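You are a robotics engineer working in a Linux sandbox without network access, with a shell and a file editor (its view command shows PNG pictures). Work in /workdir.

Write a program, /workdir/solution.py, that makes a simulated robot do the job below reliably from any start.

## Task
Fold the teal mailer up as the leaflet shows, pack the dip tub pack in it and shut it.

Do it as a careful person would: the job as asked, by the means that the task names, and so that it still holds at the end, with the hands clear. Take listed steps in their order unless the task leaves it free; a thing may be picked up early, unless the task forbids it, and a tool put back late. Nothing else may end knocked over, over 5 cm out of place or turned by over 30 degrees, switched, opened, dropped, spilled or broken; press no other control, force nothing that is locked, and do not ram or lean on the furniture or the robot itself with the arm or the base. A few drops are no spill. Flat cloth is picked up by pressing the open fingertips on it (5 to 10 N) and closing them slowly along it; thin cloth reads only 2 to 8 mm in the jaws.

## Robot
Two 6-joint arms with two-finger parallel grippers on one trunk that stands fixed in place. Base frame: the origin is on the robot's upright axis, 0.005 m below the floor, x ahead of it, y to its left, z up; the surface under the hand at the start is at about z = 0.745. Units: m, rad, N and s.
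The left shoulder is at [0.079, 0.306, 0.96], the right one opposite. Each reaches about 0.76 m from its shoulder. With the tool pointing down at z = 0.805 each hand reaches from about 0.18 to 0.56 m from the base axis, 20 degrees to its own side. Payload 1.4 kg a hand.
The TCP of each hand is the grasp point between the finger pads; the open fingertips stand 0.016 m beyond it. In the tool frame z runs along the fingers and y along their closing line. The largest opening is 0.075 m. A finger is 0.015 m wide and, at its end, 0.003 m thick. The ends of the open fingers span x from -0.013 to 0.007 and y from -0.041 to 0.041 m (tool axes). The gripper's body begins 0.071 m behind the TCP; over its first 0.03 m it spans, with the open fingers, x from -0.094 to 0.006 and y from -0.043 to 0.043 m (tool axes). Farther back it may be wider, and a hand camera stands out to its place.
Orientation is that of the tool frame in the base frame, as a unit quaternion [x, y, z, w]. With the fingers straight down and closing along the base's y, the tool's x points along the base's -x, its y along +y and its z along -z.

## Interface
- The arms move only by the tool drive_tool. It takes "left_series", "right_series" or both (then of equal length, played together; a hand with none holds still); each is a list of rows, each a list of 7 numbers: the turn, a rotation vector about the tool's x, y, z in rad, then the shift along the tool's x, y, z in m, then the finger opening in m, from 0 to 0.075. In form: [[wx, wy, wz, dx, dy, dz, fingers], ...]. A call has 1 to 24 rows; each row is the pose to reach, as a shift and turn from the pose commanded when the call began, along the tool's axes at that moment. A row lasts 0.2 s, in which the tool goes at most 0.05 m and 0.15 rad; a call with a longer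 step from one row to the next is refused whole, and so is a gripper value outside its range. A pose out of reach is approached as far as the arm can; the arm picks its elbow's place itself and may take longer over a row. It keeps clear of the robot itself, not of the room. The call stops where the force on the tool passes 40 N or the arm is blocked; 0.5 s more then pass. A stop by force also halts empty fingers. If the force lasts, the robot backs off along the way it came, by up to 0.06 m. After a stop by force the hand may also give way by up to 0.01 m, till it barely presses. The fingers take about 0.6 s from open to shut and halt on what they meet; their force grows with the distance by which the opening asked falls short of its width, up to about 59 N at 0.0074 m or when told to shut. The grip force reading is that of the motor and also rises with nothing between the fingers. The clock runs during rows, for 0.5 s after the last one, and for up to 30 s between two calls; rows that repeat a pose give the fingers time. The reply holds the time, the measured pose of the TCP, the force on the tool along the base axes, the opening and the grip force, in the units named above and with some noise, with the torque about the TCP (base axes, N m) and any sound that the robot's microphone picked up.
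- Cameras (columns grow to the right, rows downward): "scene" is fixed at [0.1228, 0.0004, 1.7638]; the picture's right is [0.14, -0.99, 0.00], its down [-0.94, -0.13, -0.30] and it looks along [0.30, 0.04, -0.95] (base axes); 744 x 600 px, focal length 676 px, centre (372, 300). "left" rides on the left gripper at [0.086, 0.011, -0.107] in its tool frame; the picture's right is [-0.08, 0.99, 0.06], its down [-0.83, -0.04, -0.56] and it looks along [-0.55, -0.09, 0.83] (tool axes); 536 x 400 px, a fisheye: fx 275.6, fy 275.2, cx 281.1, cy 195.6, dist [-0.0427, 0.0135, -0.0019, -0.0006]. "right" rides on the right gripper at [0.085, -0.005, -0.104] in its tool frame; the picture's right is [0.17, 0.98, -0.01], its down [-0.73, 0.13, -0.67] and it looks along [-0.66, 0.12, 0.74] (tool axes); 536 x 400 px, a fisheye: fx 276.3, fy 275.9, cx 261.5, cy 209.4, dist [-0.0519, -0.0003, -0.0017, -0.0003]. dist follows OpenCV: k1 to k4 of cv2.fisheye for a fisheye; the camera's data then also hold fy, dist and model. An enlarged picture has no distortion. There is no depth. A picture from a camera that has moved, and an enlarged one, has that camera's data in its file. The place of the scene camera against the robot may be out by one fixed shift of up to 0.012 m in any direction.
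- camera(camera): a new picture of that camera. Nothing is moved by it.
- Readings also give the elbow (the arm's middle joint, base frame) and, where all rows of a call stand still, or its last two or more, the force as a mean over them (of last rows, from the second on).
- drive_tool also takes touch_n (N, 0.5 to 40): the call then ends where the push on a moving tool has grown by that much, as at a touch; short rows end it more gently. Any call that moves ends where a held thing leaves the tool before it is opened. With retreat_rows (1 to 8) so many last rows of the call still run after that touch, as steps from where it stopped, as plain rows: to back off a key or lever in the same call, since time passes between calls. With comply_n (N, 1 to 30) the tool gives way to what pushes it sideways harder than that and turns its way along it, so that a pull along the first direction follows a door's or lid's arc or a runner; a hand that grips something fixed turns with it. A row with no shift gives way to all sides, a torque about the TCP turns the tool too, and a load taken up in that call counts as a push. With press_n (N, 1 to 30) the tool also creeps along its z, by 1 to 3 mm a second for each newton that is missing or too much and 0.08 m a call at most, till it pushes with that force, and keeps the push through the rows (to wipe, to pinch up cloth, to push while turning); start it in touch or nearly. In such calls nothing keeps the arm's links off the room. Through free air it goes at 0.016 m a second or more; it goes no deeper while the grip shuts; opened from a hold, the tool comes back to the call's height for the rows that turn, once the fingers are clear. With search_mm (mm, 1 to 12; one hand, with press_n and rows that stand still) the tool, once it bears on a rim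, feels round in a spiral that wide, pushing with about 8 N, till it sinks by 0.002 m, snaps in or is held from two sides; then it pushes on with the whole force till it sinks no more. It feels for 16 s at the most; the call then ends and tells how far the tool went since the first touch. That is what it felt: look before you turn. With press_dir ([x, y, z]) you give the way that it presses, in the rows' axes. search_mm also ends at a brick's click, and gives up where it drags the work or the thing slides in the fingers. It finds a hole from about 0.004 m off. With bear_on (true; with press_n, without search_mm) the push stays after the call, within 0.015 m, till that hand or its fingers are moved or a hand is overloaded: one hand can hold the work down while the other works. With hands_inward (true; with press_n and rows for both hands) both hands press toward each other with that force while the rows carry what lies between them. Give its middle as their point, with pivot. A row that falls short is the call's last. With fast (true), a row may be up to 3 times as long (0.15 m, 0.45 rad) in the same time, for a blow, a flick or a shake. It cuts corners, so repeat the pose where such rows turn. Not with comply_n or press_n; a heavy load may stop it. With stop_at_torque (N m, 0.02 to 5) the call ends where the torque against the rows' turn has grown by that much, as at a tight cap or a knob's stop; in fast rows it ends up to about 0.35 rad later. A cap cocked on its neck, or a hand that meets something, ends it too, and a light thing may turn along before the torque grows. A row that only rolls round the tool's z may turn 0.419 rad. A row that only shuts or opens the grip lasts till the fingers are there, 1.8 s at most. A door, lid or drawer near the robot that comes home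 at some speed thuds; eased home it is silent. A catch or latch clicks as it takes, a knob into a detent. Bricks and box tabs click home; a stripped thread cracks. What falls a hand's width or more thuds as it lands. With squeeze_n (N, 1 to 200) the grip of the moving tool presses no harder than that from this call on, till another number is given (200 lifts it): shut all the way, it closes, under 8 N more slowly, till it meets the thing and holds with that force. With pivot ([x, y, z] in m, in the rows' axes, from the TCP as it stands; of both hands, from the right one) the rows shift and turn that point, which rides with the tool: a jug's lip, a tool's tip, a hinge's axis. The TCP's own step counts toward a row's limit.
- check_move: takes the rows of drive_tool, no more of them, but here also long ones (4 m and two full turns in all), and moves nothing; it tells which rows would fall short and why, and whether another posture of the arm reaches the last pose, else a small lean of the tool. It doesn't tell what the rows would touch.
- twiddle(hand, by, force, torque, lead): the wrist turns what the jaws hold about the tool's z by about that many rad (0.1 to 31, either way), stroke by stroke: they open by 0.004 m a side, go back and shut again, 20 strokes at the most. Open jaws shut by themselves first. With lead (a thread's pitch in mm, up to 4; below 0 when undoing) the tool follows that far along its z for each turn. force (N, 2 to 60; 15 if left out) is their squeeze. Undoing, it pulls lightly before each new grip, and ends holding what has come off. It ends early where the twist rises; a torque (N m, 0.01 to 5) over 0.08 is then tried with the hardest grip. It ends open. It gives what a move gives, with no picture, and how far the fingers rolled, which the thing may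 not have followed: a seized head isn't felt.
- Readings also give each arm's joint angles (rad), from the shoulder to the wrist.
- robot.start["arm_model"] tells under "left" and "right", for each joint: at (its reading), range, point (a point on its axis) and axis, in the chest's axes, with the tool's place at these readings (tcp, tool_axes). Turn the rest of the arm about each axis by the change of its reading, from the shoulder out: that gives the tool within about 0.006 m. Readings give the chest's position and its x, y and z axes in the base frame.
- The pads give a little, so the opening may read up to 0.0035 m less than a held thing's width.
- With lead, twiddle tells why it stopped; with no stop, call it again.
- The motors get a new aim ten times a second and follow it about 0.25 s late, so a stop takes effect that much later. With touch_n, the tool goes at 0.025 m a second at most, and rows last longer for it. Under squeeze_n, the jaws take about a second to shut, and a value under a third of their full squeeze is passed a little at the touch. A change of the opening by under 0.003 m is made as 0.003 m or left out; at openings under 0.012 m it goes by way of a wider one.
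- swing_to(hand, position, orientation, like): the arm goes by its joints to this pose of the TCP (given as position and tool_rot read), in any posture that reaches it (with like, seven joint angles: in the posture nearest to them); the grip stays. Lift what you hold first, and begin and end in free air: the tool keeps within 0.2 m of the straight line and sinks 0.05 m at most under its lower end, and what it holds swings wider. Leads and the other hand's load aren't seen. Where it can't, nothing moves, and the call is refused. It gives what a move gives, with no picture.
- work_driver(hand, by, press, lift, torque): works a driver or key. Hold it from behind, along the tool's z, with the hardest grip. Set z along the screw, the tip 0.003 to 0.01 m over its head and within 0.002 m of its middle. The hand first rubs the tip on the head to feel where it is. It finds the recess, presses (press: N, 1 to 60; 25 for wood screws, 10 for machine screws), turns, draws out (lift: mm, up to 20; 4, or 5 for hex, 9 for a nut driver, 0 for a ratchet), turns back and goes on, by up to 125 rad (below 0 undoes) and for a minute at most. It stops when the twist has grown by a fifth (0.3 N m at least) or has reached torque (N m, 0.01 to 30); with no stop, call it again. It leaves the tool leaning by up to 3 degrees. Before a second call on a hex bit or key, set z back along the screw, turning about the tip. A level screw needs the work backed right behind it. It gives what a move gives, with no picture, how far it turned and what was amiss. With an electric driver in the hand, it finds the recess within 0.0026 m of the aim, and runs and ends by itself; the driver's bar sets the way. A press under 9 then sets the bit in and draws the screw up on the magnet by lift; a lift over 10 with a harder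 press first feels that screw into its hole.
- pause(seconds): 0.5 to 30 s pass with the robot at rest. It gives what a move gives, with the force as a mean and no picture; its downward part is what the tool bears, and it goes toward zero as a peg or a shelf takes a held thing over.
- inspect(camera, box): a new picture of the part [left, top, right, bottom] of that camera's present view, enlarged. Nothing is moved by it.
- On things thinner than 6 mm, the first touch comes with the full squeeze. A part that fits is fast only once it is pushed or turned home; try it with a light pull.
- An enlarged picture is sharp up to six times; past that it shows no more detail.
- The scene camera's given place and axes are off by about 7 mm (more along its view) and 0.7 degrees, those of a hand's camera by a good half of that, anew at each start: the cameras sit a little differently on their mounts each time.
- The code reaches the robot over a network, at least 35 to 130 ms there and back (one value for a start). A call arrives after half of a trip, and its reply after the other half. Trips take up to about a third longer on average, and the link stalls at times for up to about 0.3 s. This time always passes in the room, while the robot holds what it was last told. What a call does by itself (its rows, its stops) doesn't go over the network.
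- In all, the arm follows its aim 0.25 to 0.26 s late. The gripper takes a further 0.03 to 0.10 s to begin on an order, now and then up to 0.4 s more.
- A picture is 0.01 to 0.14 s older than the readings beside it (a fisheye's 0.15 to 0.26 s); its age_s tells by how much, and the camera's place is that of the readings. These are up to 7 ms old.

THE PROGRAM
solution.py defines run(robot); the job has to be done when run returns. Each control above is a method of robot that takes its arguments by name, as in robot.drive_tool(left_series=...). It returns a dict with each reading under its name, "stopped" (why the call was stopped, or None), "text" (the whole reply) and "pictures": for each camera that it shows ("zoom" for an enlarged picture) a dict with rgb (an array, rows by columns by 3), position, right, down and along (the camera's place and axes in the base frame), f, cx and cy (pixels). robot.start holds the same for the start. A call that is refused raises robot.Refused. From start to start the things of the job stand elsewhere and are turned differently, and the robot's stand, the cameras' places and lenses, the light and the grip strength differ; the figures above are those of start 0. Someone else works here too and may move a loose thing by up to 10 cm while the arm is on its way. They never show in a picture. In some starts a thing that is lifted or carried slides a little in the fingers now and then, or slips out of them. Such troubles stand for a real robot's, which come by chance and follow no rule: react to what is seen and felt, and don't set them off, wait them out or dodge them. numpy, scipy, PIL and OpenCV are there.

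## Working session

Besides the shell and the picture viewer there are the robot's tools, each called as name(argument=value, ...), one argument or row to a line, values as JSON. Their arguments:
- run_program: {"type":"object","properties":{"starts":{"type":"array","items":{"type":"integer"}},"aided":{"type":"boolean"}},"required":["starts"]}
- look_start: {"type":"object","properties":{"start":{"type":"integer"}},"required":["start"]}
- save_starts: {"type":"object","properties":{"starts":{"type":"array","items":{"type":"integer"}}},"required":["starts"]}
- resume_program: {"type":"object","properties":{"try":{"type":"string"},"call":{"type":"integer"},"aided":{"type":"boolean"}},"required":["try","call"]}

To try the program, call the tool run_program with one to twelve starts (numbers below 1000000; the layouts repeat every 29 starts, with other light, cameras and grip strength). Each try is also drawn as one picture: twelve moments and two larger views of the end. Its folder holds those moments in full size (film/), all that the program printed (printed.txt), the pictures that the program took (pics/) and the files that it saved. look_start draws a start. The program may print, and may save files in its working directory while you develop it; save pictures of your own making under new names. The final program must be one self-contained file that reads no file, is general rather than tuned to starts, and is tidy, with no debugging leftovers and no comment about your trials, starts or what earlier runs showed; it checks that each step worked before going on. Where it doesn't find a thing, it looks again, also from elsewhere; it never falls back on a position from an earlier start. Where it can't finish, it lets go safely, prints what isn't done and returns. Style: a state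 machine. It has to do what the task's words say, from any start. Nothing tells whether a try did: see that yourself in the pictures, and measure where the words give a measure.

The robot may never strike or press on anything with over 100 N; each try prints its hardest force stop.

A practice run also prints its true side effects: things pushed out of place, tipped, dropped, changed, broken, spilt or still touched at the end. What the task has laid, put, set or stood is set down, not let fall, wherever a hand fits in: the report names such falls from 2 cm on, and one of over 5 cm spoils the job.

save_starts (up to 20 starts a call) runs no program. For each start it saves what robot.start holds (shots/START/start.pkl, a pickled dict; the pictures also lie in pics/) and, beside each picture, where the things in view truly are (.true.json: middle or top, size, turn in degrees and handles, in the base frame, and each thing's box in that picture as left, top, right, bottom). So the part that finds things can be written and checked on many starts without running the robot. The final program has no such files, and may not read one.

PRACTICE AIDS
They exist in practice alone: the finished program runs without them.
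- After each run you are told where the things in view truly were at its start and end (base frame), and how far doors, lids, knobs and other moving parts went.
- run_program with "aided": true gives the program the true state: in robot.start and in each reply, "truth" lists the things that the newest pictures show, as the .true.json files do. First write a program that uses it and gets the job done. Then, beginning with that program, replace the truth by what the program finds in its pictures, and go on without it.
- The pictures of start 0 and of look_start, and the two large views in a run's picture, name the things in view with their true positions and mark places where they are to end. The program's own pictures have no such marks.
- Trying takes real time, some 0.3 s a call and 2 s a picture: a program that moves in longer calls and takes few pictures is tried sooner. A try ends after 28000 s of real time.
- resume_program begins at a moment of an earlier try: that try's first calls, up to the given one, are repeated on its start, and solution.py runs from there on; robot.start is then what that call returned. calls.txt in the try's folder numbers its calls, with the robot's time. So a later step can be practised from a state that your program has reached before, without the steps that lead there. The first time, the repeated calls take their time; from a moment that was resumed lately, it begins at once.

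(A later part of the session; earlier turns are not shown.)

```bash
cd /workdir && cat src/a_base.py src/b_arm.py src/c_model.py
```

```text
import re
from collections import Counter, namedtuple
from copy import copy, deepcopy
from functools import lru_cache, partial

import cv2
import numpy as np
from scipy.optimize import least_squares
from scipy.spatial.transform import Rotation

SIDES = ('left', 'right')
OTHER = {'left': 'right', 'right': 'left'}
SIGN = {'left': -1, 'right': 1}
UP = np.array([0.0, 0.0, 1.0])


def vec(*values):
    return np.array(values, float)


def unit(v):
    return np.asarray(v, float) / (np.linalg.norm(v) + 1e-12)


def dots(a, b):
    return np.sum(a * b, axis=-1)


def skew(a):
    return np.array([[0, -a[2], a[1]], [a[2], 0, -a[0]], [-a[1], a[0], 0]])


def exp_rot(v):
    angle = np.linalg.norm(v) + 1e-12
    K = skew(np.asarray(v) / angle)
    return np.eye(3) + np.sin(angle) * K + (1 - np.cos(angle)) * K @ K


def log_rot(R):
    return Rotation.from_matrix(R).as_rotvec()


def rot_x(degrees):
    return exp_rot([np.radians(degrees), 0, 0])


def rot_y(degrees):
    return exp_rot([0, np.radians(degrees), 0])


def rot_z(degrees):
    return exp_rot([0, 0, np.radians(degrees)])


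def tool_axes(z, x):
    z = unit(z)
    x = unit(np.asarray(x, float) - z * np.dot(x, z))
    return np.column_stack([x, np.cross(z, x), z])


def aim(heading, dip, roll=0):
    """A tool that points inward (-x), turned toward +y by heading and down by dip; roll lifts its camera."""
    level = tool_axes([-1, 0, 0], [0, -1, 0])
    return rot_z(-heading) @ rot_y(-dip) @ rot_x(-roll) @ level


def down(lean):
    """A tool that points down and closes along y. It leans outward (+x), where its camera is."""
    return tool_axes(rot_y(lean) @ -UP, [1, 0, 0])


def finger(axes, toward, gap):
    """The tip, in tool axes, of the finger that stands toward a direction."""
    return vec(0, gap / 2 * np.sign(axes[:, 1] @ toward), 0)

USUAL_TABLE = 741
TIP = vec(0, 0, 16)
STIFFNESS = vec(80, 80, 80, 10, 10, 10) * 1000
DROOP = vec(0, -2.5, -2.5, 0, -1, -1.5) / 1000
SAG = vec(0, 1.5, 1, 8, 8, 8) * 9e-6
HAND_CENTRE = vec(-35, 0, -116)
HULL = vec([-94, 20, -60], [-94, -20, -60], [88, 0, -124], [-94, 45, -116], [-94, -45, -116],
           [6, 45, -87], [6, -45, -87], [6, 45, -116], [6, -45, -116], [-44, 0, -186])
OVER_TABLE = vec(12, 12, 40, 12, 12, 12, 12, 12, 12, 47, 47, 47, 47)
SHELF_EDGE = vec(148, 0, 832)
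OFF_BODY = vec(*[49] * 9, *[66] * 4, *[80] * 10)
CARRIED_BY = np.vstack([np.ones((len(HULL), 6)), np.tri(6, k=-1)[3:]])
EXACT, IN_PLANE, LOOSE = vec(600, 600, 600), vec(600, 10, 600), vec(10, 10, 10)
EASY_POSTURE = vec(0.6, 0.8, 1.3, 0.8, 1.57, 0)
STRETCH = vec(0, 0.007, -0.014, 0.007, 0, 0)

Goal = namedtuple('Goal', 'point axes gap force at firm', defaults=(None, None, None, np.zeros(3), None, None))


class Trouble(Exception):
    """A step did not go as planned."""


class Frame:
    """A place to describe motions from. Its axes may be mirrored, so that one description serves both hands."""

    def __init__(self, origin, axes):
        self.origin, self.axes = np.array(origin, float), np.array(axes, float)

    def world(self, point):
        return self.origin + np.asarray(point, float) @ self.axes.T

    def local(self, point):
        return (point - self.origin) @ self.axes

    def __call__(self, point=None, axes=None, gap=None, force=(0, 0, 0), at=None, firm=None):
        if axes is not None:
            axes = tool_axes(self.axes @ axes[:, 2], self.axes @ axes[:, 0])
        if point is not None:
            point = self.world(point)
            at = np.zeros(3) if at is None else at * vec(1, np.sign(np.linalg.det(self.axes)), 1)
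        return Goal(point, axes, gap, self.axes @ force, at, firm)


class Arm:
    def __init__(self, start, side):
        model, self.side = start['arm_model'][side], side
        chest, turn = vec(*start['chest position']) * 1000, np.array(start['chest axes']).T
        joints = {key: np.delete(model[key], 2, 0) for key in ('at', 'range', 'point', 'axis')}
        self.zero = joints['at']
        self.low, self.high = joints['range'].T
        self.low[1] = max(self.low[1], -0.25)
        self.points = joints['point'] * 1000 @ turn.T + chest
        self.axes = np.array([unit(turn @ axis) for axis in joints['axis']])
        self.tool = Rotation.from_matrix(turn @ np.array(model['tool_axes']).T).as_matrix()
        self.tip = turn @ model['tcp'] * 1000 + chest + self.tool @ TIP
        self.offset, self.table, self.caution = np.zeros(6), USUAL_TABLE, 0

    def chain(self, q):
        R, shift, points, axes = np.eye(3), np.zeros(3), np.zeros((6, 3)), np.zeros((6, 3))
        for i in range(6):
            points[i], axes[i] = R @ self.points[i] + shift, R @ self.axes[i]
            R = R @ exp_rot(self.axes[i] * (q[i] - self.zero[i]))
            shift = points[i] - R @ self.points[i]
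        return R @ self.tip + shift, R @ self.tool, points, axes

    def sag(self, q):
        """How far the hand's weight bends the joints beyond their readings."""
        tip, R, points, axes = self.chain(q)
        return -SAG * np.cross(axes, tip + R @ HAND_CENTRE - points)[:, 2]

    def true(self, q):
        return q + self.offset + self.sag(q)

    def pose(self, q=None):
        return self.chain(self.true(self.q) if q is None else q)[:2]

    def recalibrate(self, offset, table):
        self.offset, self.table = offset, table
        tip, R = self.pose(self.true(self.row[0]))
        self.goal = self.goal._replace(point=tip + R @ self.goal.at, axes=R)

    def levers(self, q):
        tip, _, points, axes = self.chain(q)
        return np.cross(axes, tip - points)

    def read(self, reply):
        self.q = np.delete(reply[self.side + '_joint angles'], 2)
        self.gap = reply[self.side + '_grip_width'] * 1000

    def restart(self, command):
        self.command, self.way = command, np.sign(command - self.q)
        self.goal = Goal(*self.pose(), self.gap, np.zeros(3), np.zeros(3), LOOSE)
        self.row = self.q, self.gap, np.zeros(3)

    def misfit(self, q, goal):
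        """How far a posture is from the goal, and how deep in the table, the robot's shelf and the joints' ends."""
        tip, R, points, axes = self.chain(q)
        point = tip + R @ goal.at
        hull = np.vstack([tip + HULL @ R.T, points[3:]])
        moves = np.cross(axes, hull[:, None] - points) * CARRIED_BY[..., None]
        low = np.minimum(hull[:, 2] - self.table - OVER_TABLE, 0)
        aimed = hull + (np.cross(axes, tip - points) @ goal.force / STIFFNESS - self.offset) @ moves
        away = np.vstack([np.maximum(aimed - SHELF_EDGE, 0) * [1, 0, 1], aimed[:len(HULL)] - self.points[1]])
        distance = np.linalg.norm(away, axis=1) + 1e-9
        near = np.minimum(distance - OFF_BODY - self.caution, 0)
        past = q - np.clip(q, self.low + self.offset + 0.09, self.high + self.offset - 0.09)
        errors = np.r_[3 * (point - goal.point), goal.firm * log_rot(goal.axes.T @ R), low, near, 300 * past]
        half = goal.axes @ exp_rot(errors[3:6] / goal.firm / 2)
        slopes = np.vstack([3 * np.cross(axes, point - points).T, goal.firm[:, None] * (axes @ half).T,
                            moves[..., 2] * (low < 0)[:, None],
                            np.einsum('ijk,ik->ij', np.vstack([moves, moves[:len(HULL)]]), away)
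                             * ((near < 0) / distance)[:, None],
                            np.diag(300 * (past != 0))])
        return errors, slopes

    def solve(self, goal, q):
        """The true joint angles that meet a goal best, and what they leave unmet (mm)."""
        errors, slopes = self.misfit(q, goal)
        damping = 30.0
        for _ in range(150):
            step = -np.linalg.solve(slopes.T @ slopes + damping * np.eye(6), slopes.T @ errors)
            if np.abs(step).max() < 1e-4:
                break
            trial = q + step * min(1, 0.3 / np.abs(step).max())
            e, s = self.misfit(trial, goal)
            trial = trial - np.linalg.solve(s.T @ s + 3000 * np.eye(6), s.T @ e)
            e, s = self.misfit(trial, goal)
            if e @ e < errors @ errors:
                q, errors, slopes, damping = trial, e, s, damping / 3
            else:
                damping = damping * 5 + 30
        return q, np.linalg.norm(errors * np.r_[np.ones(3), goal.firm > 100, np.ones(len(errors) - 6)])

    def slack(self, q):
        return vec(5, 11 + 16 * max(0, np.sin(q[1])), 12, 12, 13, 10) / 1000

    def push(self):
        """The force that the fingertips exert, from how far the joints trail their command."""
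        band = self.slack(self.q)
        lag = (self.command - self.q - DROOP) / band - self.way
        return np.linalg.lstsq(self.levers(self.q) / (STIFFNESS * band)[:, None], lag, rcond=None)[0]

    def lag(self):
        tip, R = self.pose()
        return self.goal.point - tip - R @ self.goal.at

    def force_for(self, shift):
        levers = self.levers(self.q)
        return np.linalg.solve(levers.T / STIFFNESS @ levers + np.eye(3) / 2, shift)

    def plan(self, goals, step, by_joints=False):
        """Rows of (joint readings, gap, force) through the goals, and the last goal as it will be met."""
        last, q, rows = self.goal, self.true(self.q), []
        for goal in goals:
            if goal.axes is not None and goal.firm is None:
                goal = goal._replace(firm=LOOSE)
            goal = Goal(*[old if new is None else new for old, new in zip(last, goal)])
            begin = q
            end, unmet = self.solve(goal, EASY_POSTURE if by_joints else q)
            if unmet > 16:
                raise Trouble(f'the {self.side} hand cannot reach {goal.point.round()}')
            goal = goal._replace(axes=self.pose(end)[1])
            turn = log_rot(last.axes.T @ goal.axes)
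            swing = np.abs(end - begin)
            count = max(1, np.linalg.norm(goal.point - last.point) / step, np.linalg.norm(turn) / 0.1,
                        np.linalg.norm(goal.force - last.force) / 2.5, abs(goal.gap - last.gap) / 20,
                        by_joints * max(swing[:3].sum() / 0.07, swing.sum() / 0.13))
            for t in np.linspace(0, 1, int(np.ceil(count)) + 1)[1:]:
                between = Goal(*[a + (b - a) * t for a, b in zip(last, goal)])
                between = between._replace(axes=last.axes @ exp_rot(turn * t), firm=np.minimum(last.firm, goal.firm))
                direct = begin + (end - begin) * t + np.sin(np.pi * t) * self.caution * STRETCH
                q = direct if by_joints or t == 1 else self.solve(between, q)[0]
                rows.append((2 * q - self.true(q), between.gap, between.force))
            last = goal
        return rows, last

    def commands(self, rows, q):
        """Joint commands that lead the soft, sticking joints along the rows, in steps that the robot accepts."""
        last, way, commands = self.command, self.way, []
        for row in rows:
            wanted, gap, force = row
            change = wanted - q
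            moves = (np.abs(change) > 0.002) | (change * way > 0)
            way, q = np.where(moves, np.sign(change), way), np.where(moves, wanted, q)
            command = wanted + DROOP + way * self.slack(q) + self.levers(wanted) @ force / STIFFNESS
            command = np.clip(command, self.low + 0.01, self.high - 0.01)
            (p0, R0), (p1, R1) = self.pose(last), self.pose(command)
            count = int(max(np.linalg.norm(p1 - p0) / 45, np.linalg.norm(log_rot(R0.T @ R1)) / 0.14)) + 1
            commands += [(last + (command - last) * (i + 1) / count, gap, way, row) for i in range(count)]
            last = command
        return commands

    def series(self, commands):
        """The commands as rows for drive_tool."""
        p0, R0 = self.pose(self.command)
        rows = []
        for q, gap, *_ in commands:
            p, R = self.pose(q)
            shift = R0.T @ (p - R @ TIP - p0) + TIP
            rows.append(np.r_[log_rot(R0.T @ R), shift / 1000, np.clip(gap, 0, 75) / 1000].tolist())
        return rows


class Hands:
    def __init__(self, robot):
        self.robot, self.clicks = robot, 0
        self.arms = {side: Arm(robot.start, side) for side in SIDES}
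        self.take(robot.start)
        for arm in self.arms.values():
            arm.restart(arm.q)

    def take(self, reply):
        self.reply = reply
        self.clicks += reply.get('heard', '').count('click')
        for arm in self.arms.values():
            arm.read(reply)

    def series(self, commands, numbers):
        return {side + '_series': self.arms[side].series([rows[min(i, len(rows) - 1)] for i in numbers])
                for side, rows in commands.items()}

    def go(self, goals, step=30, by_joints=False, **options):
        """Move one hand or both through their goals, step mm a row."""
        for caution in (0, 8, 16, 28):
            for side in goals:
                self.arms[side].caution = caution
            plans = {side: self.arms[side].plan(path, step, by_joints) for side, path in goals.items()}
            commands = {side: self.arms[side].commands(rows, self.arms[side].q) for side, (rows, _) in plans.items()}
            count = max(map(len, commands.values())) + 1
            samples = np.linspace(0, count - 1, min(count, 24)).round().astype(int)
            text = self.robot.check_move(**self.series(commands, samples))['text']
            if 'short' not in text:
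                break
        else:
            raise Trouble('the robot is in its own way')
        while count:
            self.take(self.robot.drive_tool(**self.series(commands, range(min(count, 24))), **options))
            stop = self.reply['stopped']
            done = int(re.search(r'row (\d+)|$', stop)[1] or 24) if stop else 24
            count = max(0, count - done)
            for side, rows in commands.items():
                arm = self.arms[side]
                arm.command, _, arm.way, arm.row = rows[:done][-1]
                commands[side] = rows[done:] or rows[-1:]
            if stop and 'left the tool' not in stop:
                for arm in self.arms.values():
                    arm.restart(arm.q)
                raise Trouble('a move was ' + stop)
            if stop:
                for side, arm in self.arms.items():
                    arm.command = arm.q
                    commands[side] = arm.commands([row for *_, row in commands.get(side, [[arm.row]])], arm.row[0])
                count = max(map(len, commands.values())) + 1
        for side, (_, goal) in plans.items():
            self.arms[side].goal = goal

    def move(self, side, *goals, **options):
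        self.go({side: goals}, **options)

    def follow(self, side, goals, limit, **options):
        """Go through the goals one by one, adding up to limit newtons where the hand lags behind."""
        arm, extra = self.arms[side], np.zeros(3)
        for goal in goals:
            for _ in range(3):
                self.move(side, goal._replace(force=goal.force + extra), **options)
                lag = arm.lag()
                extra += 0.7 * arm.force_for(lag)
                extra *= limit / max(limit, np.linalg.norm(extra))
                if np.linalg.norm(lag) < 5:
                    break

    def settle(self, side):
        """Accept the place where the hand has come to rest as its goal."""
        arm = self.arms[side]
        tip, R = arm.pose()
        arm.goal = arm.goal._replace(point=tip + R @ arm.goal.at)
        return arm.goal.point

    def wait(self, seconds):
        self.take(self.robot.pause(seconds=seconds))

    def park(self, side):
        arm = self.arms[side]
        position, R = vec(200, -500 * SIGN[side], 980), tool_axes(-UP, [-0.6, SIGN[side], 0])
        self.take(self.robot.swing_to(hand=side, position=(position / 1000).tolist(),
                                      orientation=Rotation.from_matrix(R).as_quat().tolist()))
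        arm.restart(arm.solve(Goal(position, R, at=-TIP, firm=EXACT), arm.q)[0])


RIM = 6.6
PARTS = ('front ear', 'back ear', 'outer', 'rim', 'inner', 'wing')
PANELS = ['floor', 'front', 'back', 'lid', 'flap'] + [f'{side} {part}' for side in SIDES for part in PARTS]
PARENT = [0, 0, 0, 2, 3, 1, 2, 0, 7, 8, 3, 1, 2, 0, 13, 14, 3]
CARRIES = np.linalg.matrix_power(np.eye(len(PANELS)) + np.eye(len(PANELS))[:, PARENT], 3) > 0
USUAL_SIZE = vec(99, 54, 59)


def mirrored(outline, factors):
    return np.roll(np.array(outline, float)[::-1], 2, 0) * factors


def outlines(a, w, H):
    """The panels of a flat blank (x to the right, y to the lid) whose floor measures 2a by 2w and whose walls
    are H high. Each outline runs anticlockwise and begins with the panel's hinge."""
    top, far = w + H, 3 * w + H - 3
    wall, lid, flap = a - 3, a - 10.7, a - 15.7
    ear, wing, radius = w - 4.5, H - 9.7, 0.42 * (H - 6)
    rim, inner, end = a + H, a + H + RIM, a + 2 * H + RIM - 1.2
    arc = [vec(np.cos(t), np.sin(t)) for t in np.linspace(0, np.pi, 9)]
    corner = vec(flap - radius, far + H - 6 - radius) + radius * np.array(arc[:5])
    notch = vec(0, -top) + 11 * np.array(arc[::-2])
    back_ear = [(wall, top - 1.5), (wall, w + 3), (wall + ear - 4, w + 3), (wall + ear, w + 7),
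                (wall + ear, w + 0.705 * H), (wall + ear / 2, top - 3.5)]
    taper = vec((0.45, 0.11), (0.7, 0.23), (1, 0.445)) * (wing, far - top) + (lid, top)
    middle = [[(-a, -w), (a, -w), (a, w), (-a, w)],
              [(wall, -w), (-wall, -w), (-wall, -top), *notch, (wall, -top)],
              [(-wall, w), (wall, w), (wall, top), (-wall, top)],
              [(-lid, top), (lid, top), (lid, far), (-lid, far)],
              [(-flap, far), (flap, far), *corner, *corner[::-1] * (-1, 1)]]
    right = [mirrored(back_ear, (1, -1)), back_ear,
             [(a, w + 1.3), (a, -w - 1.3), (rim, -w - 1.3), (rim, w + 1.3)],
             [(rim, w - 2.7), (rim, 2.7 - w), (inner, 3 - w), (inner, w - 3)],
             [(inner, w - 3), (inner, 3 - w), (end, 5.8 - w), (end, w - 5.8)],
             [(lid, far - 7), (lid, top + 2.5), (lid + 0.15 * wing, top + 3.5), *taper, (lid + wing, far - 24.5)]]
    return [np.array(outline, float) for outline in middle + [mirrored(part, (-1, 1)) for part in right] + right]


@lru_cache(4)
def stencils(*size):
    """One image a panel, a pixel a millimetre, with the floor's middle at (300, 300)."""
    images = np.zeros((len(PANELS), 650, 650), np.uint8)
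    for image, outline in zip(images, outlines(*size)):
        cv2.fillPoly(image, [np.int32(np.round(outline + 300))], 1)
    return images > 0


def edge_samples():
    """Points along the panels' edges: the panel, the mix of corners, the way outward and whether it is a fold."""
    shapes, samples = outlines(*USUAL_SIZE), []
    corners = np.split(np.eye(sum(map(len, shapes))), np.cumsum([len(shape) for shape in shapes]))
    for panel, shape in enumerate(shapes):
        children = [np.float32(child) for child, parent in zip(shapes[1:], PARENT[1:]) if parent == panel]
        for i in range(len(shape)):
            along = shape[i] - shape[i - 1]
            outward, count = unit([along[1], -along[0], 0]), max(1, round(np.linalg.norm(along) / 6))
            for t in (np.arange(count) + 0.5) / count:
                beyond = shape[i] - t * along + outward[:2] / 2
                if all(cv2.pointPolygonTest(child, tuple(beyond), False) < 0 for child in children):
                    samples.append((panel, (1 - t) * corners[panel][i] + t * corners[panel][i - 1], outward, i == 1))
    return [np.array(column) for column in zip(*samples)]


EDGE_PANEL, EDGE_MIX, EDGE_OUTWARD, EDGE_IS_FOLD = edge_samples()


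def table_frame(height, slope_x, slope_y):
    """The base frame, brought up to the table top as the arms find it."""
    axes, middle = exp_rot([slope_y / 1000, -slope_x / 1000, 0]), vec(400, 0, 0)
    return Frame(middle + height * UP - axes @ middle, axes)


class Mailer:
    """The mailer's shape. Its values are the size (3), the table's height and slopes, the place of the back
    wall's hinge (x, y, yaw), its lift off the table (z, pitch, roll) and the angles of the hinges."""

    def __init__(self, values):
        self.size, table, (x, y, yaw, lift, pitch, roll) = values[:3], table_frame(*values[3:6]), values[6:12]
        self.outlines = outlines(*self.size)
        R = table.axes @ rot_z(yaw) @ rot_y(-roll) @ rot_x(-pitch)
        axes, origins = [R], [table.world([x, y, 1.5 + lift]) - R[:, 1] * self.size[1]]
        for outline, parent, angle in zip(self.outlines[1:], PARENT[1:], values[12:]):
            hinge, along = np.r_[outline[0], 0], unit(np.r_[outline[1] - outline[0], 0])
            axes.append(axes[parent] @ exp_rot(along * np.radians(angle)))
            origins.append(origins[parent] + (axes[parent] - axes[-1]) @ hinge)
        self.axes, self.origins = np.array(axes), np.array(origins)
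        self.corners = [origin + outline @ R[:, :2].T for origin, outline, R in zip(origins, self.outlines, axes)]
        self.points = EDGE_MIX @ np.vstack(self.corners)

    def frame(self, side='right', panel='floor'):
        """The frame in which that panel lies as in the flat blank, with x toward that side."""
        i = PANELS.index(panel)
        return Frame(self.origins[i], self.axes[i] * (SIGN[side], 1, 1))

    def depths(self, eye, points):
        """How far behind each point the line of sight first meets a panel."""
        rays = (points - eye) @ self.axes
        eyes = (eye - self.origins)[:, None] @ self.axes
        reach = -eyes[..., 2] / (rays[..., 2] + 1e-9)
        hit = np.clip(eyes[..., :2] + reach[..., None] * rays[..., :2] + 300.5, 0, 649).astype(int)
        meets = stencils(*self.size.round())[np.arange(len(PANELS))[:, None], hit[..., 1], hit[..., 0]] & (reach > 0)
        return (np.where(meets, reach, np.inf).min(0) - 1) * np.linalg.norm(points - eye, axis=1)

    def edges(self, eye, focal):
        """Where teal ends as seen from the eye: the points, the way out of the teal, and which of them show."""
        axes, distance = self.axes[EDGE_PANEL], np.linalg.norm(eye - self.points, axis=1)
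        sight = (eye - self.points) / distance[:, None]
        outward = np.einsum('ijk,ik->ij', axes, EDGE_OUTWARD)
        face = axes[..., 2] * np.sign(dots(axes[..., 2], sight) + 1e-9)[:, None]
        cut = dots(outward, sight) * ~EDGE_IS_FOLD
        across = np.cross(np.cross(face, outward), sight)
        length = np.linalg.norm(across, axis=1) + 1e-9
        across *= (np.sign(dots(across, outward - np.sign(cut)[:, None] * face)) / length)[:, None]
        points = self.points + 1.5 * np.where(EDGE_IS_FOLD[:, None], across, face)
        outer = self.depths(eye, points + (3 + 3 * np.maximum(cut, 0))[:, None] * across)
        inner = self.depths(eye, points - 2 * across)
        bare = np.isinf(outer) | ((outer > -6) & (cut > 0.3) & (3 * cut * focal / distance > 2))
        return points, across, bare & np.isfinite(inner) & (self.depths(eye, points) > -4) & (length > 0.3)
```

```bash
cd /workdir && cat src/d_see.py
```

```text
FINGERTIP = vec(5.2, 39, -0.8)
SHAPE = 11 + len(PANELS)
PLAY = vec(2.5, 1.5, 2, 4, 3.5, 4) / 1000
ON_TABLE = (0.2, 0.2, 0.2)
SPREADS = {'size': (6, 5, 5), 'table': (10, 7, 4), 'place': (20, 20, 3), 'lift': ON_TABLE,
           **{hinge: (0.3,) for hinge in PANELS[1:]},
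           'scene': (14, 10, 11, 0.009, 0.012, 0.008),
           **{side: (0.4, 0.4, 0.4, 0.005, 0.005, 0.005) for side in SIDES},
           **{side + ' joints': (0.02, 0.02, 0.025, 0.03, 0.03, 0.03) for side in SIDES},
           **{side + ' play': PLAY for side in SIDES}}
INDEX = dict(zip(SPREADS, np.split(np.arange(sum(map(len, SPREADS.values()))),
                                   np.cumsum([len(spread) for spread in SPREADS.values()]))))
FINGER_BALLS = vec((0, 2, -6, 7), (-6, 3, -18, 12), (-15, 4, -34, 19), (-22, 8, -62, 28), (-65, 6, -68, 26))
HAND_BALLS = vec((-44, 0, -108, 60), (-44, 0, -165, 42), (88, 0, -124, 21), (58, 0, -135, 13), (30, 0, -145, 13))


def colours(rgb):
    """How teal each pixel is (teal is above zero), and which pixels are red."""
    red, green, blue = cv2.split(cv2.GaussianBlur(np.float32(rgb), (0, 0), 0.7))
    return (green + blue - 2 * red) / (green + blue + 24) - 0.25, (red > 1.45 * green + 10) & (blue > 0.8 * green)


class View:
    """A picture, with the camera that took it and the arms as they stood."""

    def __init__(self, name, picture, arms, white):
        self.name, self.rgb, self.arms = name, picture['rgb'], arms
        self.postures = {side: (arm.q + arm.sag(arm.q), arm.gap) for side, arm in arms.items()}
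        self.focal = vec(picture['f'], picture.get('fy', picture['f']))
        self.centre = vec(picture['cx'], picture['cy']) - 0.5
        self.fisheye = np.r_[1, picture['dist']][::-1] if picture.get('model') == 'fisheye' else None
        eye = vec(*picture['position']) * 1000
        axes = Rotation.from_matrix(np.column_stack([picture[k] for k in ('right', 'down', 'along')])).as_matrix()
        self.carrier = Frame(*arms[name].pose(arms[name].q)) if name in arms else Frame(eye, np.eye(3))
        self.mount = Frame(self.carrier.local(eye), self.carrier.axes.T @ axes)
        self.teal, self.red = colours(self.rgb / white)

    def camera(self, values):
        """Where the camera truly is."""
        carrier, error = self.carrier, values[INDEX[self.name]]
        if self.name in self.arms:
            offset = values[INDEX[self.name + ' joints']] + values[INDEX[self.name + ' play']]
            carrier = Frame(*self.arms[self.name].pose(self.postures[self.name][0] + offset))
        R = carrier.axes @ exp_rot(error[3:])
        return Frame(carrier.origin + R @ (self.mount.origin + error[:3]), R @ self.mount.axes)

    def bulge(self, angle):
        return np.polyval(self.fisheye, np.minimum(angle, 1.4) ** 2)

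    def pixels(self, points):
        """The pixels of points given in the camera's own axes."""
        if self.fisheye is None:
            return points[..., :2] / np.maximum(points[..., 2:], 1e-3) * self.focal + self.centre
        r = np.hypot(points[..., 0], points[..., 1]) + 1e-12
        angle = np.arctan2(r, points[..., 2])
        return points[..., :2] * (angle * self.bulge(angle) / r)[..., None] * self.focal + self.centre

    def on_table(self, values, mask, height):
        """The places (x, y) at that height over the table which the marked pixels show."""
        camera, table = self.camera(values), table_frame(*values[INDEX['table']])
        flat = (np.argwhere(cv2.erode(np.uint8(mask), np.ones((3, 3))))[:, ::-1] - self.centre) / self.focal
        r = np.linalg.norm(flat, axis=1) + 1e-12
        angle = np.arctan(r)
        for _ in range(0 if self.fisheye is None else 12):
            angle = r / self.bulge(angle)
        rays = np.c_[flat * (np.sin(angle) / r)[:, None], np.cos(angle)] @ camera.axes.T @ table.axes
        eye = table.local(camera.origin)
        places = eye[:2] + rays[:, :2] * ((height - eye[2]) / np.minimum(rays[:, 2:], -0.01))
        return places[np.all(np.abs(places - (600, 50)) < (450, 600), 1)]

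    def sample(self, image, pixels):
        return cv2.remap(image, np.float32(pixels), None, cv2.INTER_LINEAR, borderMode=cv2.BORDER_REPLICATE)

    def balls(self, values):
        """Balls (x, y, z, radius) that cover both arms."""
        balls = []
        for side, (q, gap) in self.postures.items():
            tip, R, joints, _ = self.arms[side].chain(q + values[INDEX[side + ' joints']])
            finger = FINGER_BALLS + (0, gap / 2, 0, 0)
            hand = np.vstack([finger, finger * (1, -1, 1, 1), HAND_BALLS[:2 if side == self.name else None]])
            links = np.vstack([np.linspace(joints[i], joints[i + 1], count) for i, count in enumerate((2, 7, 7, 2, 2))])
            balls += [np.c_[tip + hand[:, :3] @ R.T, hand[:, 3]], np.c_[links, np.full(len(links), 48)]]
        return np.vstack(balls)

    def sees(self, values, points):
        """Which points lie in the picture and are hidden neither by the arms nor by the robot's shelf."""
        camera, balls = self.camera(values), self.balls(values)
        local = camera.local(points)
        pixels, distance = self.pixels(local), np.linalg.norm(local, axis=1)
        centres = camera.local(balls[:, :3])
        along = local @ centres.T / distance[:, None]
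        hidden = (dots(centres, centres) - along ** 2 < balls[:, 3] ** 2) & (along > 0) & (along < distance[:, None])
        rise = (880 - points[:, 2]) / max(camera.origin[2] - self.arms['left'].table, 1)
        shelf = (self.name == 'scene') & (points[:, 0] + rise * (camera.origin[0] - points[:, 0]) < 165)
        framed = np.all((pixels > 4) & (pixels < vec(*self.rgb.shape[1::-1]) - 5), 1) & (local[:, 2] > 0.6 * distance)
        return framed & ~hidden.any(1) & ~shelf

    def edges(self, values, mailer):
        """The numbers, points and ways outward of the mailer's edge samples that this picture should show."""
        points, across, shown = mailer.edges(self.camera(values).origin, self.focal[0])
        numbers = np.flatnonzero(shown)[self.sees(values, points[shown])]
        return numbers, points[numbers], across[numbers]

    def misses(self, camera, points, across, reach):
        """How far outward of each point the nearest end of teal lies; infinite where there is none in reach."""
        if not len(points):
            return np.zeros(0)
        pixels = self.pixels(camera.local(points))
        way = self.pixels(camera.local(points + across)) - pixels
        steps = np.linspace(-1, 1, 61) * np.reshape(reach, (-1, 1))
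        teal = self.sample(self.teal, pixels[:, None] + steps[..., None] * way[:, None])
        before, after = teal[:, :-1], teal[:, 1:]
        ends = steps[:, :-1] + np.diff(steps) * before / np.maximum(before - after, 1e-6)
        ends = np.where((before > 0) & (after <= 0), ends, np.inf)
        return ends[np.arange(len(ends)), np.abs(ends).argmin(1)]

    def fingertip(self, image, tip):
        """The pixel at which the dark finger ends that should end at tip (tool axes)."""
        pixel, root = self.pixels(self.mount.local(vec(tip, tip + (-4, 2 * np.sign(tip[1]), -12))))
        along = unit(pixel - root)
        s, t = np.mgrid[-45:30:0.25, -40:40:0.25]
        grid = pixel + s[..., None] * along + t[..., None] * (-along[1], along[0])
        patch = self.sample(image, grid)
        dark = np.percentile(patch[:40], 10)
        level = dark + 0.35 * (np.percentile(patch[-100:], 20) - dark)
        for _ in range(2):
            labels = cv2.connectedComponents(np.uint8(patch < level))[1]
            finger = labels == np.bincount(labels[:40].ravel(), minlength=2)[1:].argmax() + 1
            end = finger & (s > s[finger].max() - 2.5)
            beside = (np.hypot(s - s[end].mean(), t - t[end].mean()) < 6) & ~finger
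            level = dark + 0.45 * (np.median(patch[beside]) - dark)
        return grid[end].mean(0)


def white_of(rgb):
    """The colour cast of a picture of the mostly grey room."""
    pixels = rgb[::4, ::4].reshape(-1, 3).astype(float)
    pixels = pixels[(pixels.min(1) > 40) & (pixels.min(1) > 0.55 * pixels.max(1))]
    return np.median(pixels / pixels.mean(1, keepdims=True), 0)


def mount_shift(views):
    """How far a hand's camera sits from its given place, from where its pictures show the open fingertips."""
    view, tips = views[0], FINGERTIP * vec((1, 1, 1), (1, -1, 1))
    image = cv2.GaussianBlur(np.float32(np.percentile([v.rgb[..., 1] for v in views], 75, axis=0)), (0, 0), 0.6)
    found = np.array([view.fingertip(image, tip) for tip in tips])
    return least_squares(lambda shift: (view.pixels(view.mount.local(tips - shift)) - found).ravel(), np.zeros(3)).x


class Belief:
    """A Gaussian estimate of the mailer's shape and of how far the cameras and the joints' readings are off."""

    def __init__(self):
        self.cov = np.diag(np.concatenate(list(SPREADS.values())) ** 2)
        self.values = np.zeros(len(self.cov))
        self.values[:9] = *USUAL_SIZE, USUAL_TABLE, -6, 0, 400, 0, -90
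        self.slop = dict.fromkeys(PANELS[1:], 0.3)

    def __getitem__(self, name):
        return self.values[INDEX[name]].squeeze()[()]

    def expect(self, name, value, spread):
        i = INDEX[name]
        self.values[i], self.cov[i], self.cov[:, i] = value, 0, 0
        self.loosen(name, spread)

    def loosen(self, name, spread):
        self.cov[INDEX[name], INDEX[name]] += np.square(spread)

    def fold(self, hinges, angles, slop):
        """Take these hinges to stand at these angles, and to move by about slop from one look to the next."""
        for hinge, angle in np.broadcast(hinges, angles):
            self.values[INDEX[hinge]], self.slop[hinge] = angle, slop

    def put(self, floor, shift, turn):
        """Take the mailer's floor to lie in that frame, give or take so many millimetres and degrees."""
        table = table_frame(*self['table'])
        x, y, z = table.local(floor.world([0, self['size'][1], 0]))
        yaw, roll, pitch = Rotation.from_matrix(table.axes.T @ floor.axes).as_euler('ZYX', degrees=True)
        self.expect('place', (x, y, yaw), (shift, shift, turn))
        self.expect('lift', (z - 1.5, -pitch, -roll), np.where([z > 3, abs(pitch) > 1, z > 3], (shift, turn, turn), ON_TABLE))

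    def slopes(self, view, values, moves, points, across):
        """How each value moves edge points outward in a picture; moves tells that for the mailer's own."""
        camera, slopes = view.camera(values), np.zeros((len(points), len(values)))
        slopes[:, :SHAPE] = np.einsum('kij,ij->ik', moves, across)
        levers = np.cross(points - camera.origin, across)
        for i in np.concatenate([INDEX.get(view.name + part, []) for part in ('', ' joints', ' play')]).astype(int):
            moved = view.camera(values + 1e-4 * np.eye(len(values))[i])
            turn = (moved.axes @ camera.axes.T)[(2, 0, 1), (1, 2, 0)]
            slopes[:, i] = -(across @ (moved.origin - camera.origin) + levers @ turn) / 1e-4
        return slopes

    def fit(self, views):
        """The values and covariance that lay the mailer's edges on those of the pictures."""
        values, known = self.values, np.linalg.inv(self.cov)
        for doubt in (2.5, 2.5, 2, 1.5, 1, 0.7, 0.45, 0.3, 0.15, 0.07, 0, 0):
            mailer = Mailer(values)
            moves = np.array([Mailer(values[:SHAPE] + 0.01 * row).points - mailer.points for row in np.eye(SHAPE)]) * 100
            weight, pull = known, known @ (self.values - values)
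            for view in views:
                camera, (numbers, points, across) = view.camera(values), view.edges(values, mailer)
                slopes = self.slopes(view, values, moves[:, numbers], points, across)
                pixel = np.linalg.norm(points - camera.origin, axis=1) / view.focal[0]
                reach = 2.5 + pixel + doubt * np.sqrt(dots(slopes @ self.cov, slopes))
                misses = np.minimum(view.misses(camera, points, across, reach), reach)
                trust = slopes.T * ((1 - (misses / reach) ** 2) / (0.3 * reach + pixel)) ** 2
                weight, pull = weight + trust @ slopes, pull + trust @ misses
            values = values + np.linalg.solve(weight, pull)
        return values, np.linalg.inv(weight)

    def agreement(self, views, values, reach=2):
        """For each panel, how many of its edge samples the pictures should show and how many they do."""
        mailer, counts = Mailer(values), np.zeros((2, len(PANELS)))
        for view in views:
            numbers, points, across = view.edges(values, mailer)
            found = np.isfinite(view.misses(view.camera(values), points, across, reach))
            counts += [np.bincount(EDGE_PANEL[chosen], minlength=len(PANELS)) for chosen in (numbers, numbers[found])]
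        return counts

    def score(self, views, values, reach):
        shown, found = self.agreement(views, values, reach).sum(1)
        return found - 0.6 * (shown - found)

    def scan(self, views, values, hinge):
        """How much better the pictures are met with this hinge at quite another angle, and that angle."""
        step = {'back': 2, 'lid': 2.5, 'outer': 3}.get(hinge.split()[-1], 5)
        trial, gains = values.copy(), []
        for angle in np.arange(-2 * step, 125, step):
            trial[INDEX[hinge]] = angle
            gains.append((self.score(views, trial, 4) - min(abs(angle - self[hinge]) / self.slop[hinge], 8), angle))
        return max(gains)[0] - self.score(views, values, 4), max(gains)[1]

    def update(self, views):
        """Take in new pictures if they show the mailer, and tell whether they do."""
        for side in SIDES:
            self.expect(side + ' play', 0, PLAY)
        for hinge, slop in self.slop.items():
            self.expect(hinge, self[hinge], slop)
        guess = deepcopy(self)
        for _ in range(5):
            values, cov = guess.fit(views)
            shown, found = guess.agreement(views, values) @ CARRIES.T
            doubtful = [hinge for hinge, missed, met in zip(PANELS, shown - found, found)
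                        if self.slop.get(hinge, 0) >= 1 and missed > max(3, 0.6 * met)]
            gain, angle, hinge = max([(*guess.scan(views, values, hinge), hinge) for hinge in doubtful], default=(0, 0, 0))
            if gain < 4:
                break
            guess.expect(hinge, angle, 3)
        if found[0] < 20 + 0.5 * shown[0]:
            return False
        self.values, self.cov = values, cov
        return True

    def search(self, view):
        """Find the mailer anywhere on the table in a picture from above."""
        cell, camera, level = 4, view.camera(self.values), self['table'][0]
        grid = np.mgrid[0:1000:cell, -600:700:cell].transpose(1, 2, 0)
        points = np.c_[grid.reshape(-1, 2), np.full(grid.size // 2, level)]
        teal = view.sample(view.teal, view.pixels(camera.local(points)).reshape(grid.shape))
        votes = np.float32(np.where(teal > 0, 1, -1) * view.sees(self.values, points).reshape(teal.shape))
        for turns in (np.arange(-180, 180, 4), np.arange(-6, 7)):
            tries = []
            for turn in turns:
                values = self.values.copy()
                values[INDEX['place'][2]] += turn
                shadow = np.zeros((151, 151), np.float32)
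                for corners in Mailer(values).corners:
                    cast = corners + (corners - camera.origin) * (corners[:, 2:] - level) / (camera.origin - corners)[:, 2:]
                    cv2.fillPoly(shadow, [np.int32((cast[:, :2] - self['place'][:2])[:, ::-1] / cell + 75.5)], 1)
                scores = cv2.filter2D(votes, -1, shadow, borderType=cv2.BORDER_CONSTANT)
                tries.append((scores.max(), *points[scores.argmax(), :2], values[INDEX['place'][2]]))
            self.expect('place', max(tries)[1:], (15, 15, 3))


class Eyes:
    """Takes pictures and keeps the belief, and with it the arms' calibration, up to date."""

    def __init__(self, robot, hands):
        self.robot, self.hands, self.belief = robot, hands, Belief()
        self.white = {name: white_of(picture['rgb']) for name, picture in robot.start['pictures'].items()}
        self.overview = View('scene', robot.start['pictures']['scene'], hands.arms, self.white['scene'])

    def view(self, name, box=None):
        reply = self.robot.inspect(camera=name, box=box) if box else self.robot.camera(camera=name)
        return View(name, reply['pictures']['zoom' if box else name], self.hands.arms, self.white[name])

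    def hidden_by(self, side, goal):
        """How much of the work place an arm, at that goal, would hide from the scene camera."""
        view = copy(self.overview)
        view.postures = {side: (self.hands.arms[side].solve(goal, EASY_POSTURE)[0], 75)}
        return np.sum(~view.sees(self.belief.values, np.mgrid[240:640:40, -300:420:40, 750:751].reshape(3, -1).T))

    def close_up(self):
        """The scene camera's picture of the mailer, enlarged."""
        values, view = self.belief.values, self.overview
        pixels = view.pixels(view.camera(values).local(Mailer(values).points))
        box = np.clip([pixels.min(0) - 30, pixels.max(0) + 30], 0, view.rgb.shape[1::-1])
        return self.view('scene', box.astype(int).ravel().tolist())

    def take_in(self, views):
        if not self.belief.update(views):
            raise Trouble('the mailer does not look as expected')
        for side, arm in self.hands.arms.items():
            arm.recalibrate(self.belief[side + ' joints'] + self.belief[side + ' play'] / 2, self.belief['table'][0])

    def look(self, shift=4):
        """Measure the mailer, which may have shifted by some millimetres."""
        self.belief.loosen('place', (shift, shift, shift / 3))
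        self.take_in([self.close_up(), *map(self.view, SIDES)])

    def find(self, shapes=()):
        """Find the mailer wherever it is; shapes are the ways (back wall's angle, pitch) in which it may lie."""
        self.overview = self.view('scene')
        guesses = [deepcopy(self.belief) for _ in shapes]
        for guess, (back, pitch) in zip(guesses, shapes):
            guess.fold('back', back, guess.slop['back'])
            guess.expect('lift', (0, pitch, 0), ON_TABLE + vec(0, pitch / 10, 0))
            guess.search(self.overview)
            guess.update([self.overview])
        if guesses:
            self.belief = max(guesses, key=lambda guess: guess.score([self.overview], guess.values, 3))
        self.belief.search(self.overview)
        self.take_in([self.close_up()])

    def calibrate(self, pairs):
        """Learn the errors of both arms from pairs of their pictures of the flat blank."""
        for views in zip(*pairs):
            self.belief.values[INDEX[views[0].name][:3]] = mount_shift(views)
        for pair in pairs:
            self.take_in(pair)

    def pack(self, view):
        """The place (x, y, yaw) of the pack, if the picture shows all its red lids."""
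        red = view.on_table(self.belief.values, view.red, 37)
        for middle in red[::len(red) // 8 + 1]:
            near = np.float32(red[np.linalg.norm(red - middle, axis=1) < 140])
            (x, y), sides, yaw = cv2.minAreaRect(near)
            if 112 < max(sides) < 145 and 32 < min(sides) < 56:
                return vec(x, y, yaw + 90 * np.argmax(sides))
        return None

    def leaflet(self):
        """The outline on the table of the teal that is not the mailer's: the leaflet's drawings."""
        values = self.belief.values
        teal = self.overview.on_table(values, self.overview.teal > 0, 30)[::7]
        blank = cv2.convexHull(np.float32(Mailer(values).points[:, :2]))
        others = [p for p in teal if p[0] > self.belief['place'][0] and cv2.pointPolygonTest(blank, p, True) < -25]
        return cv2.convexHull(np.float32(others + [(2000, 0)]))
```

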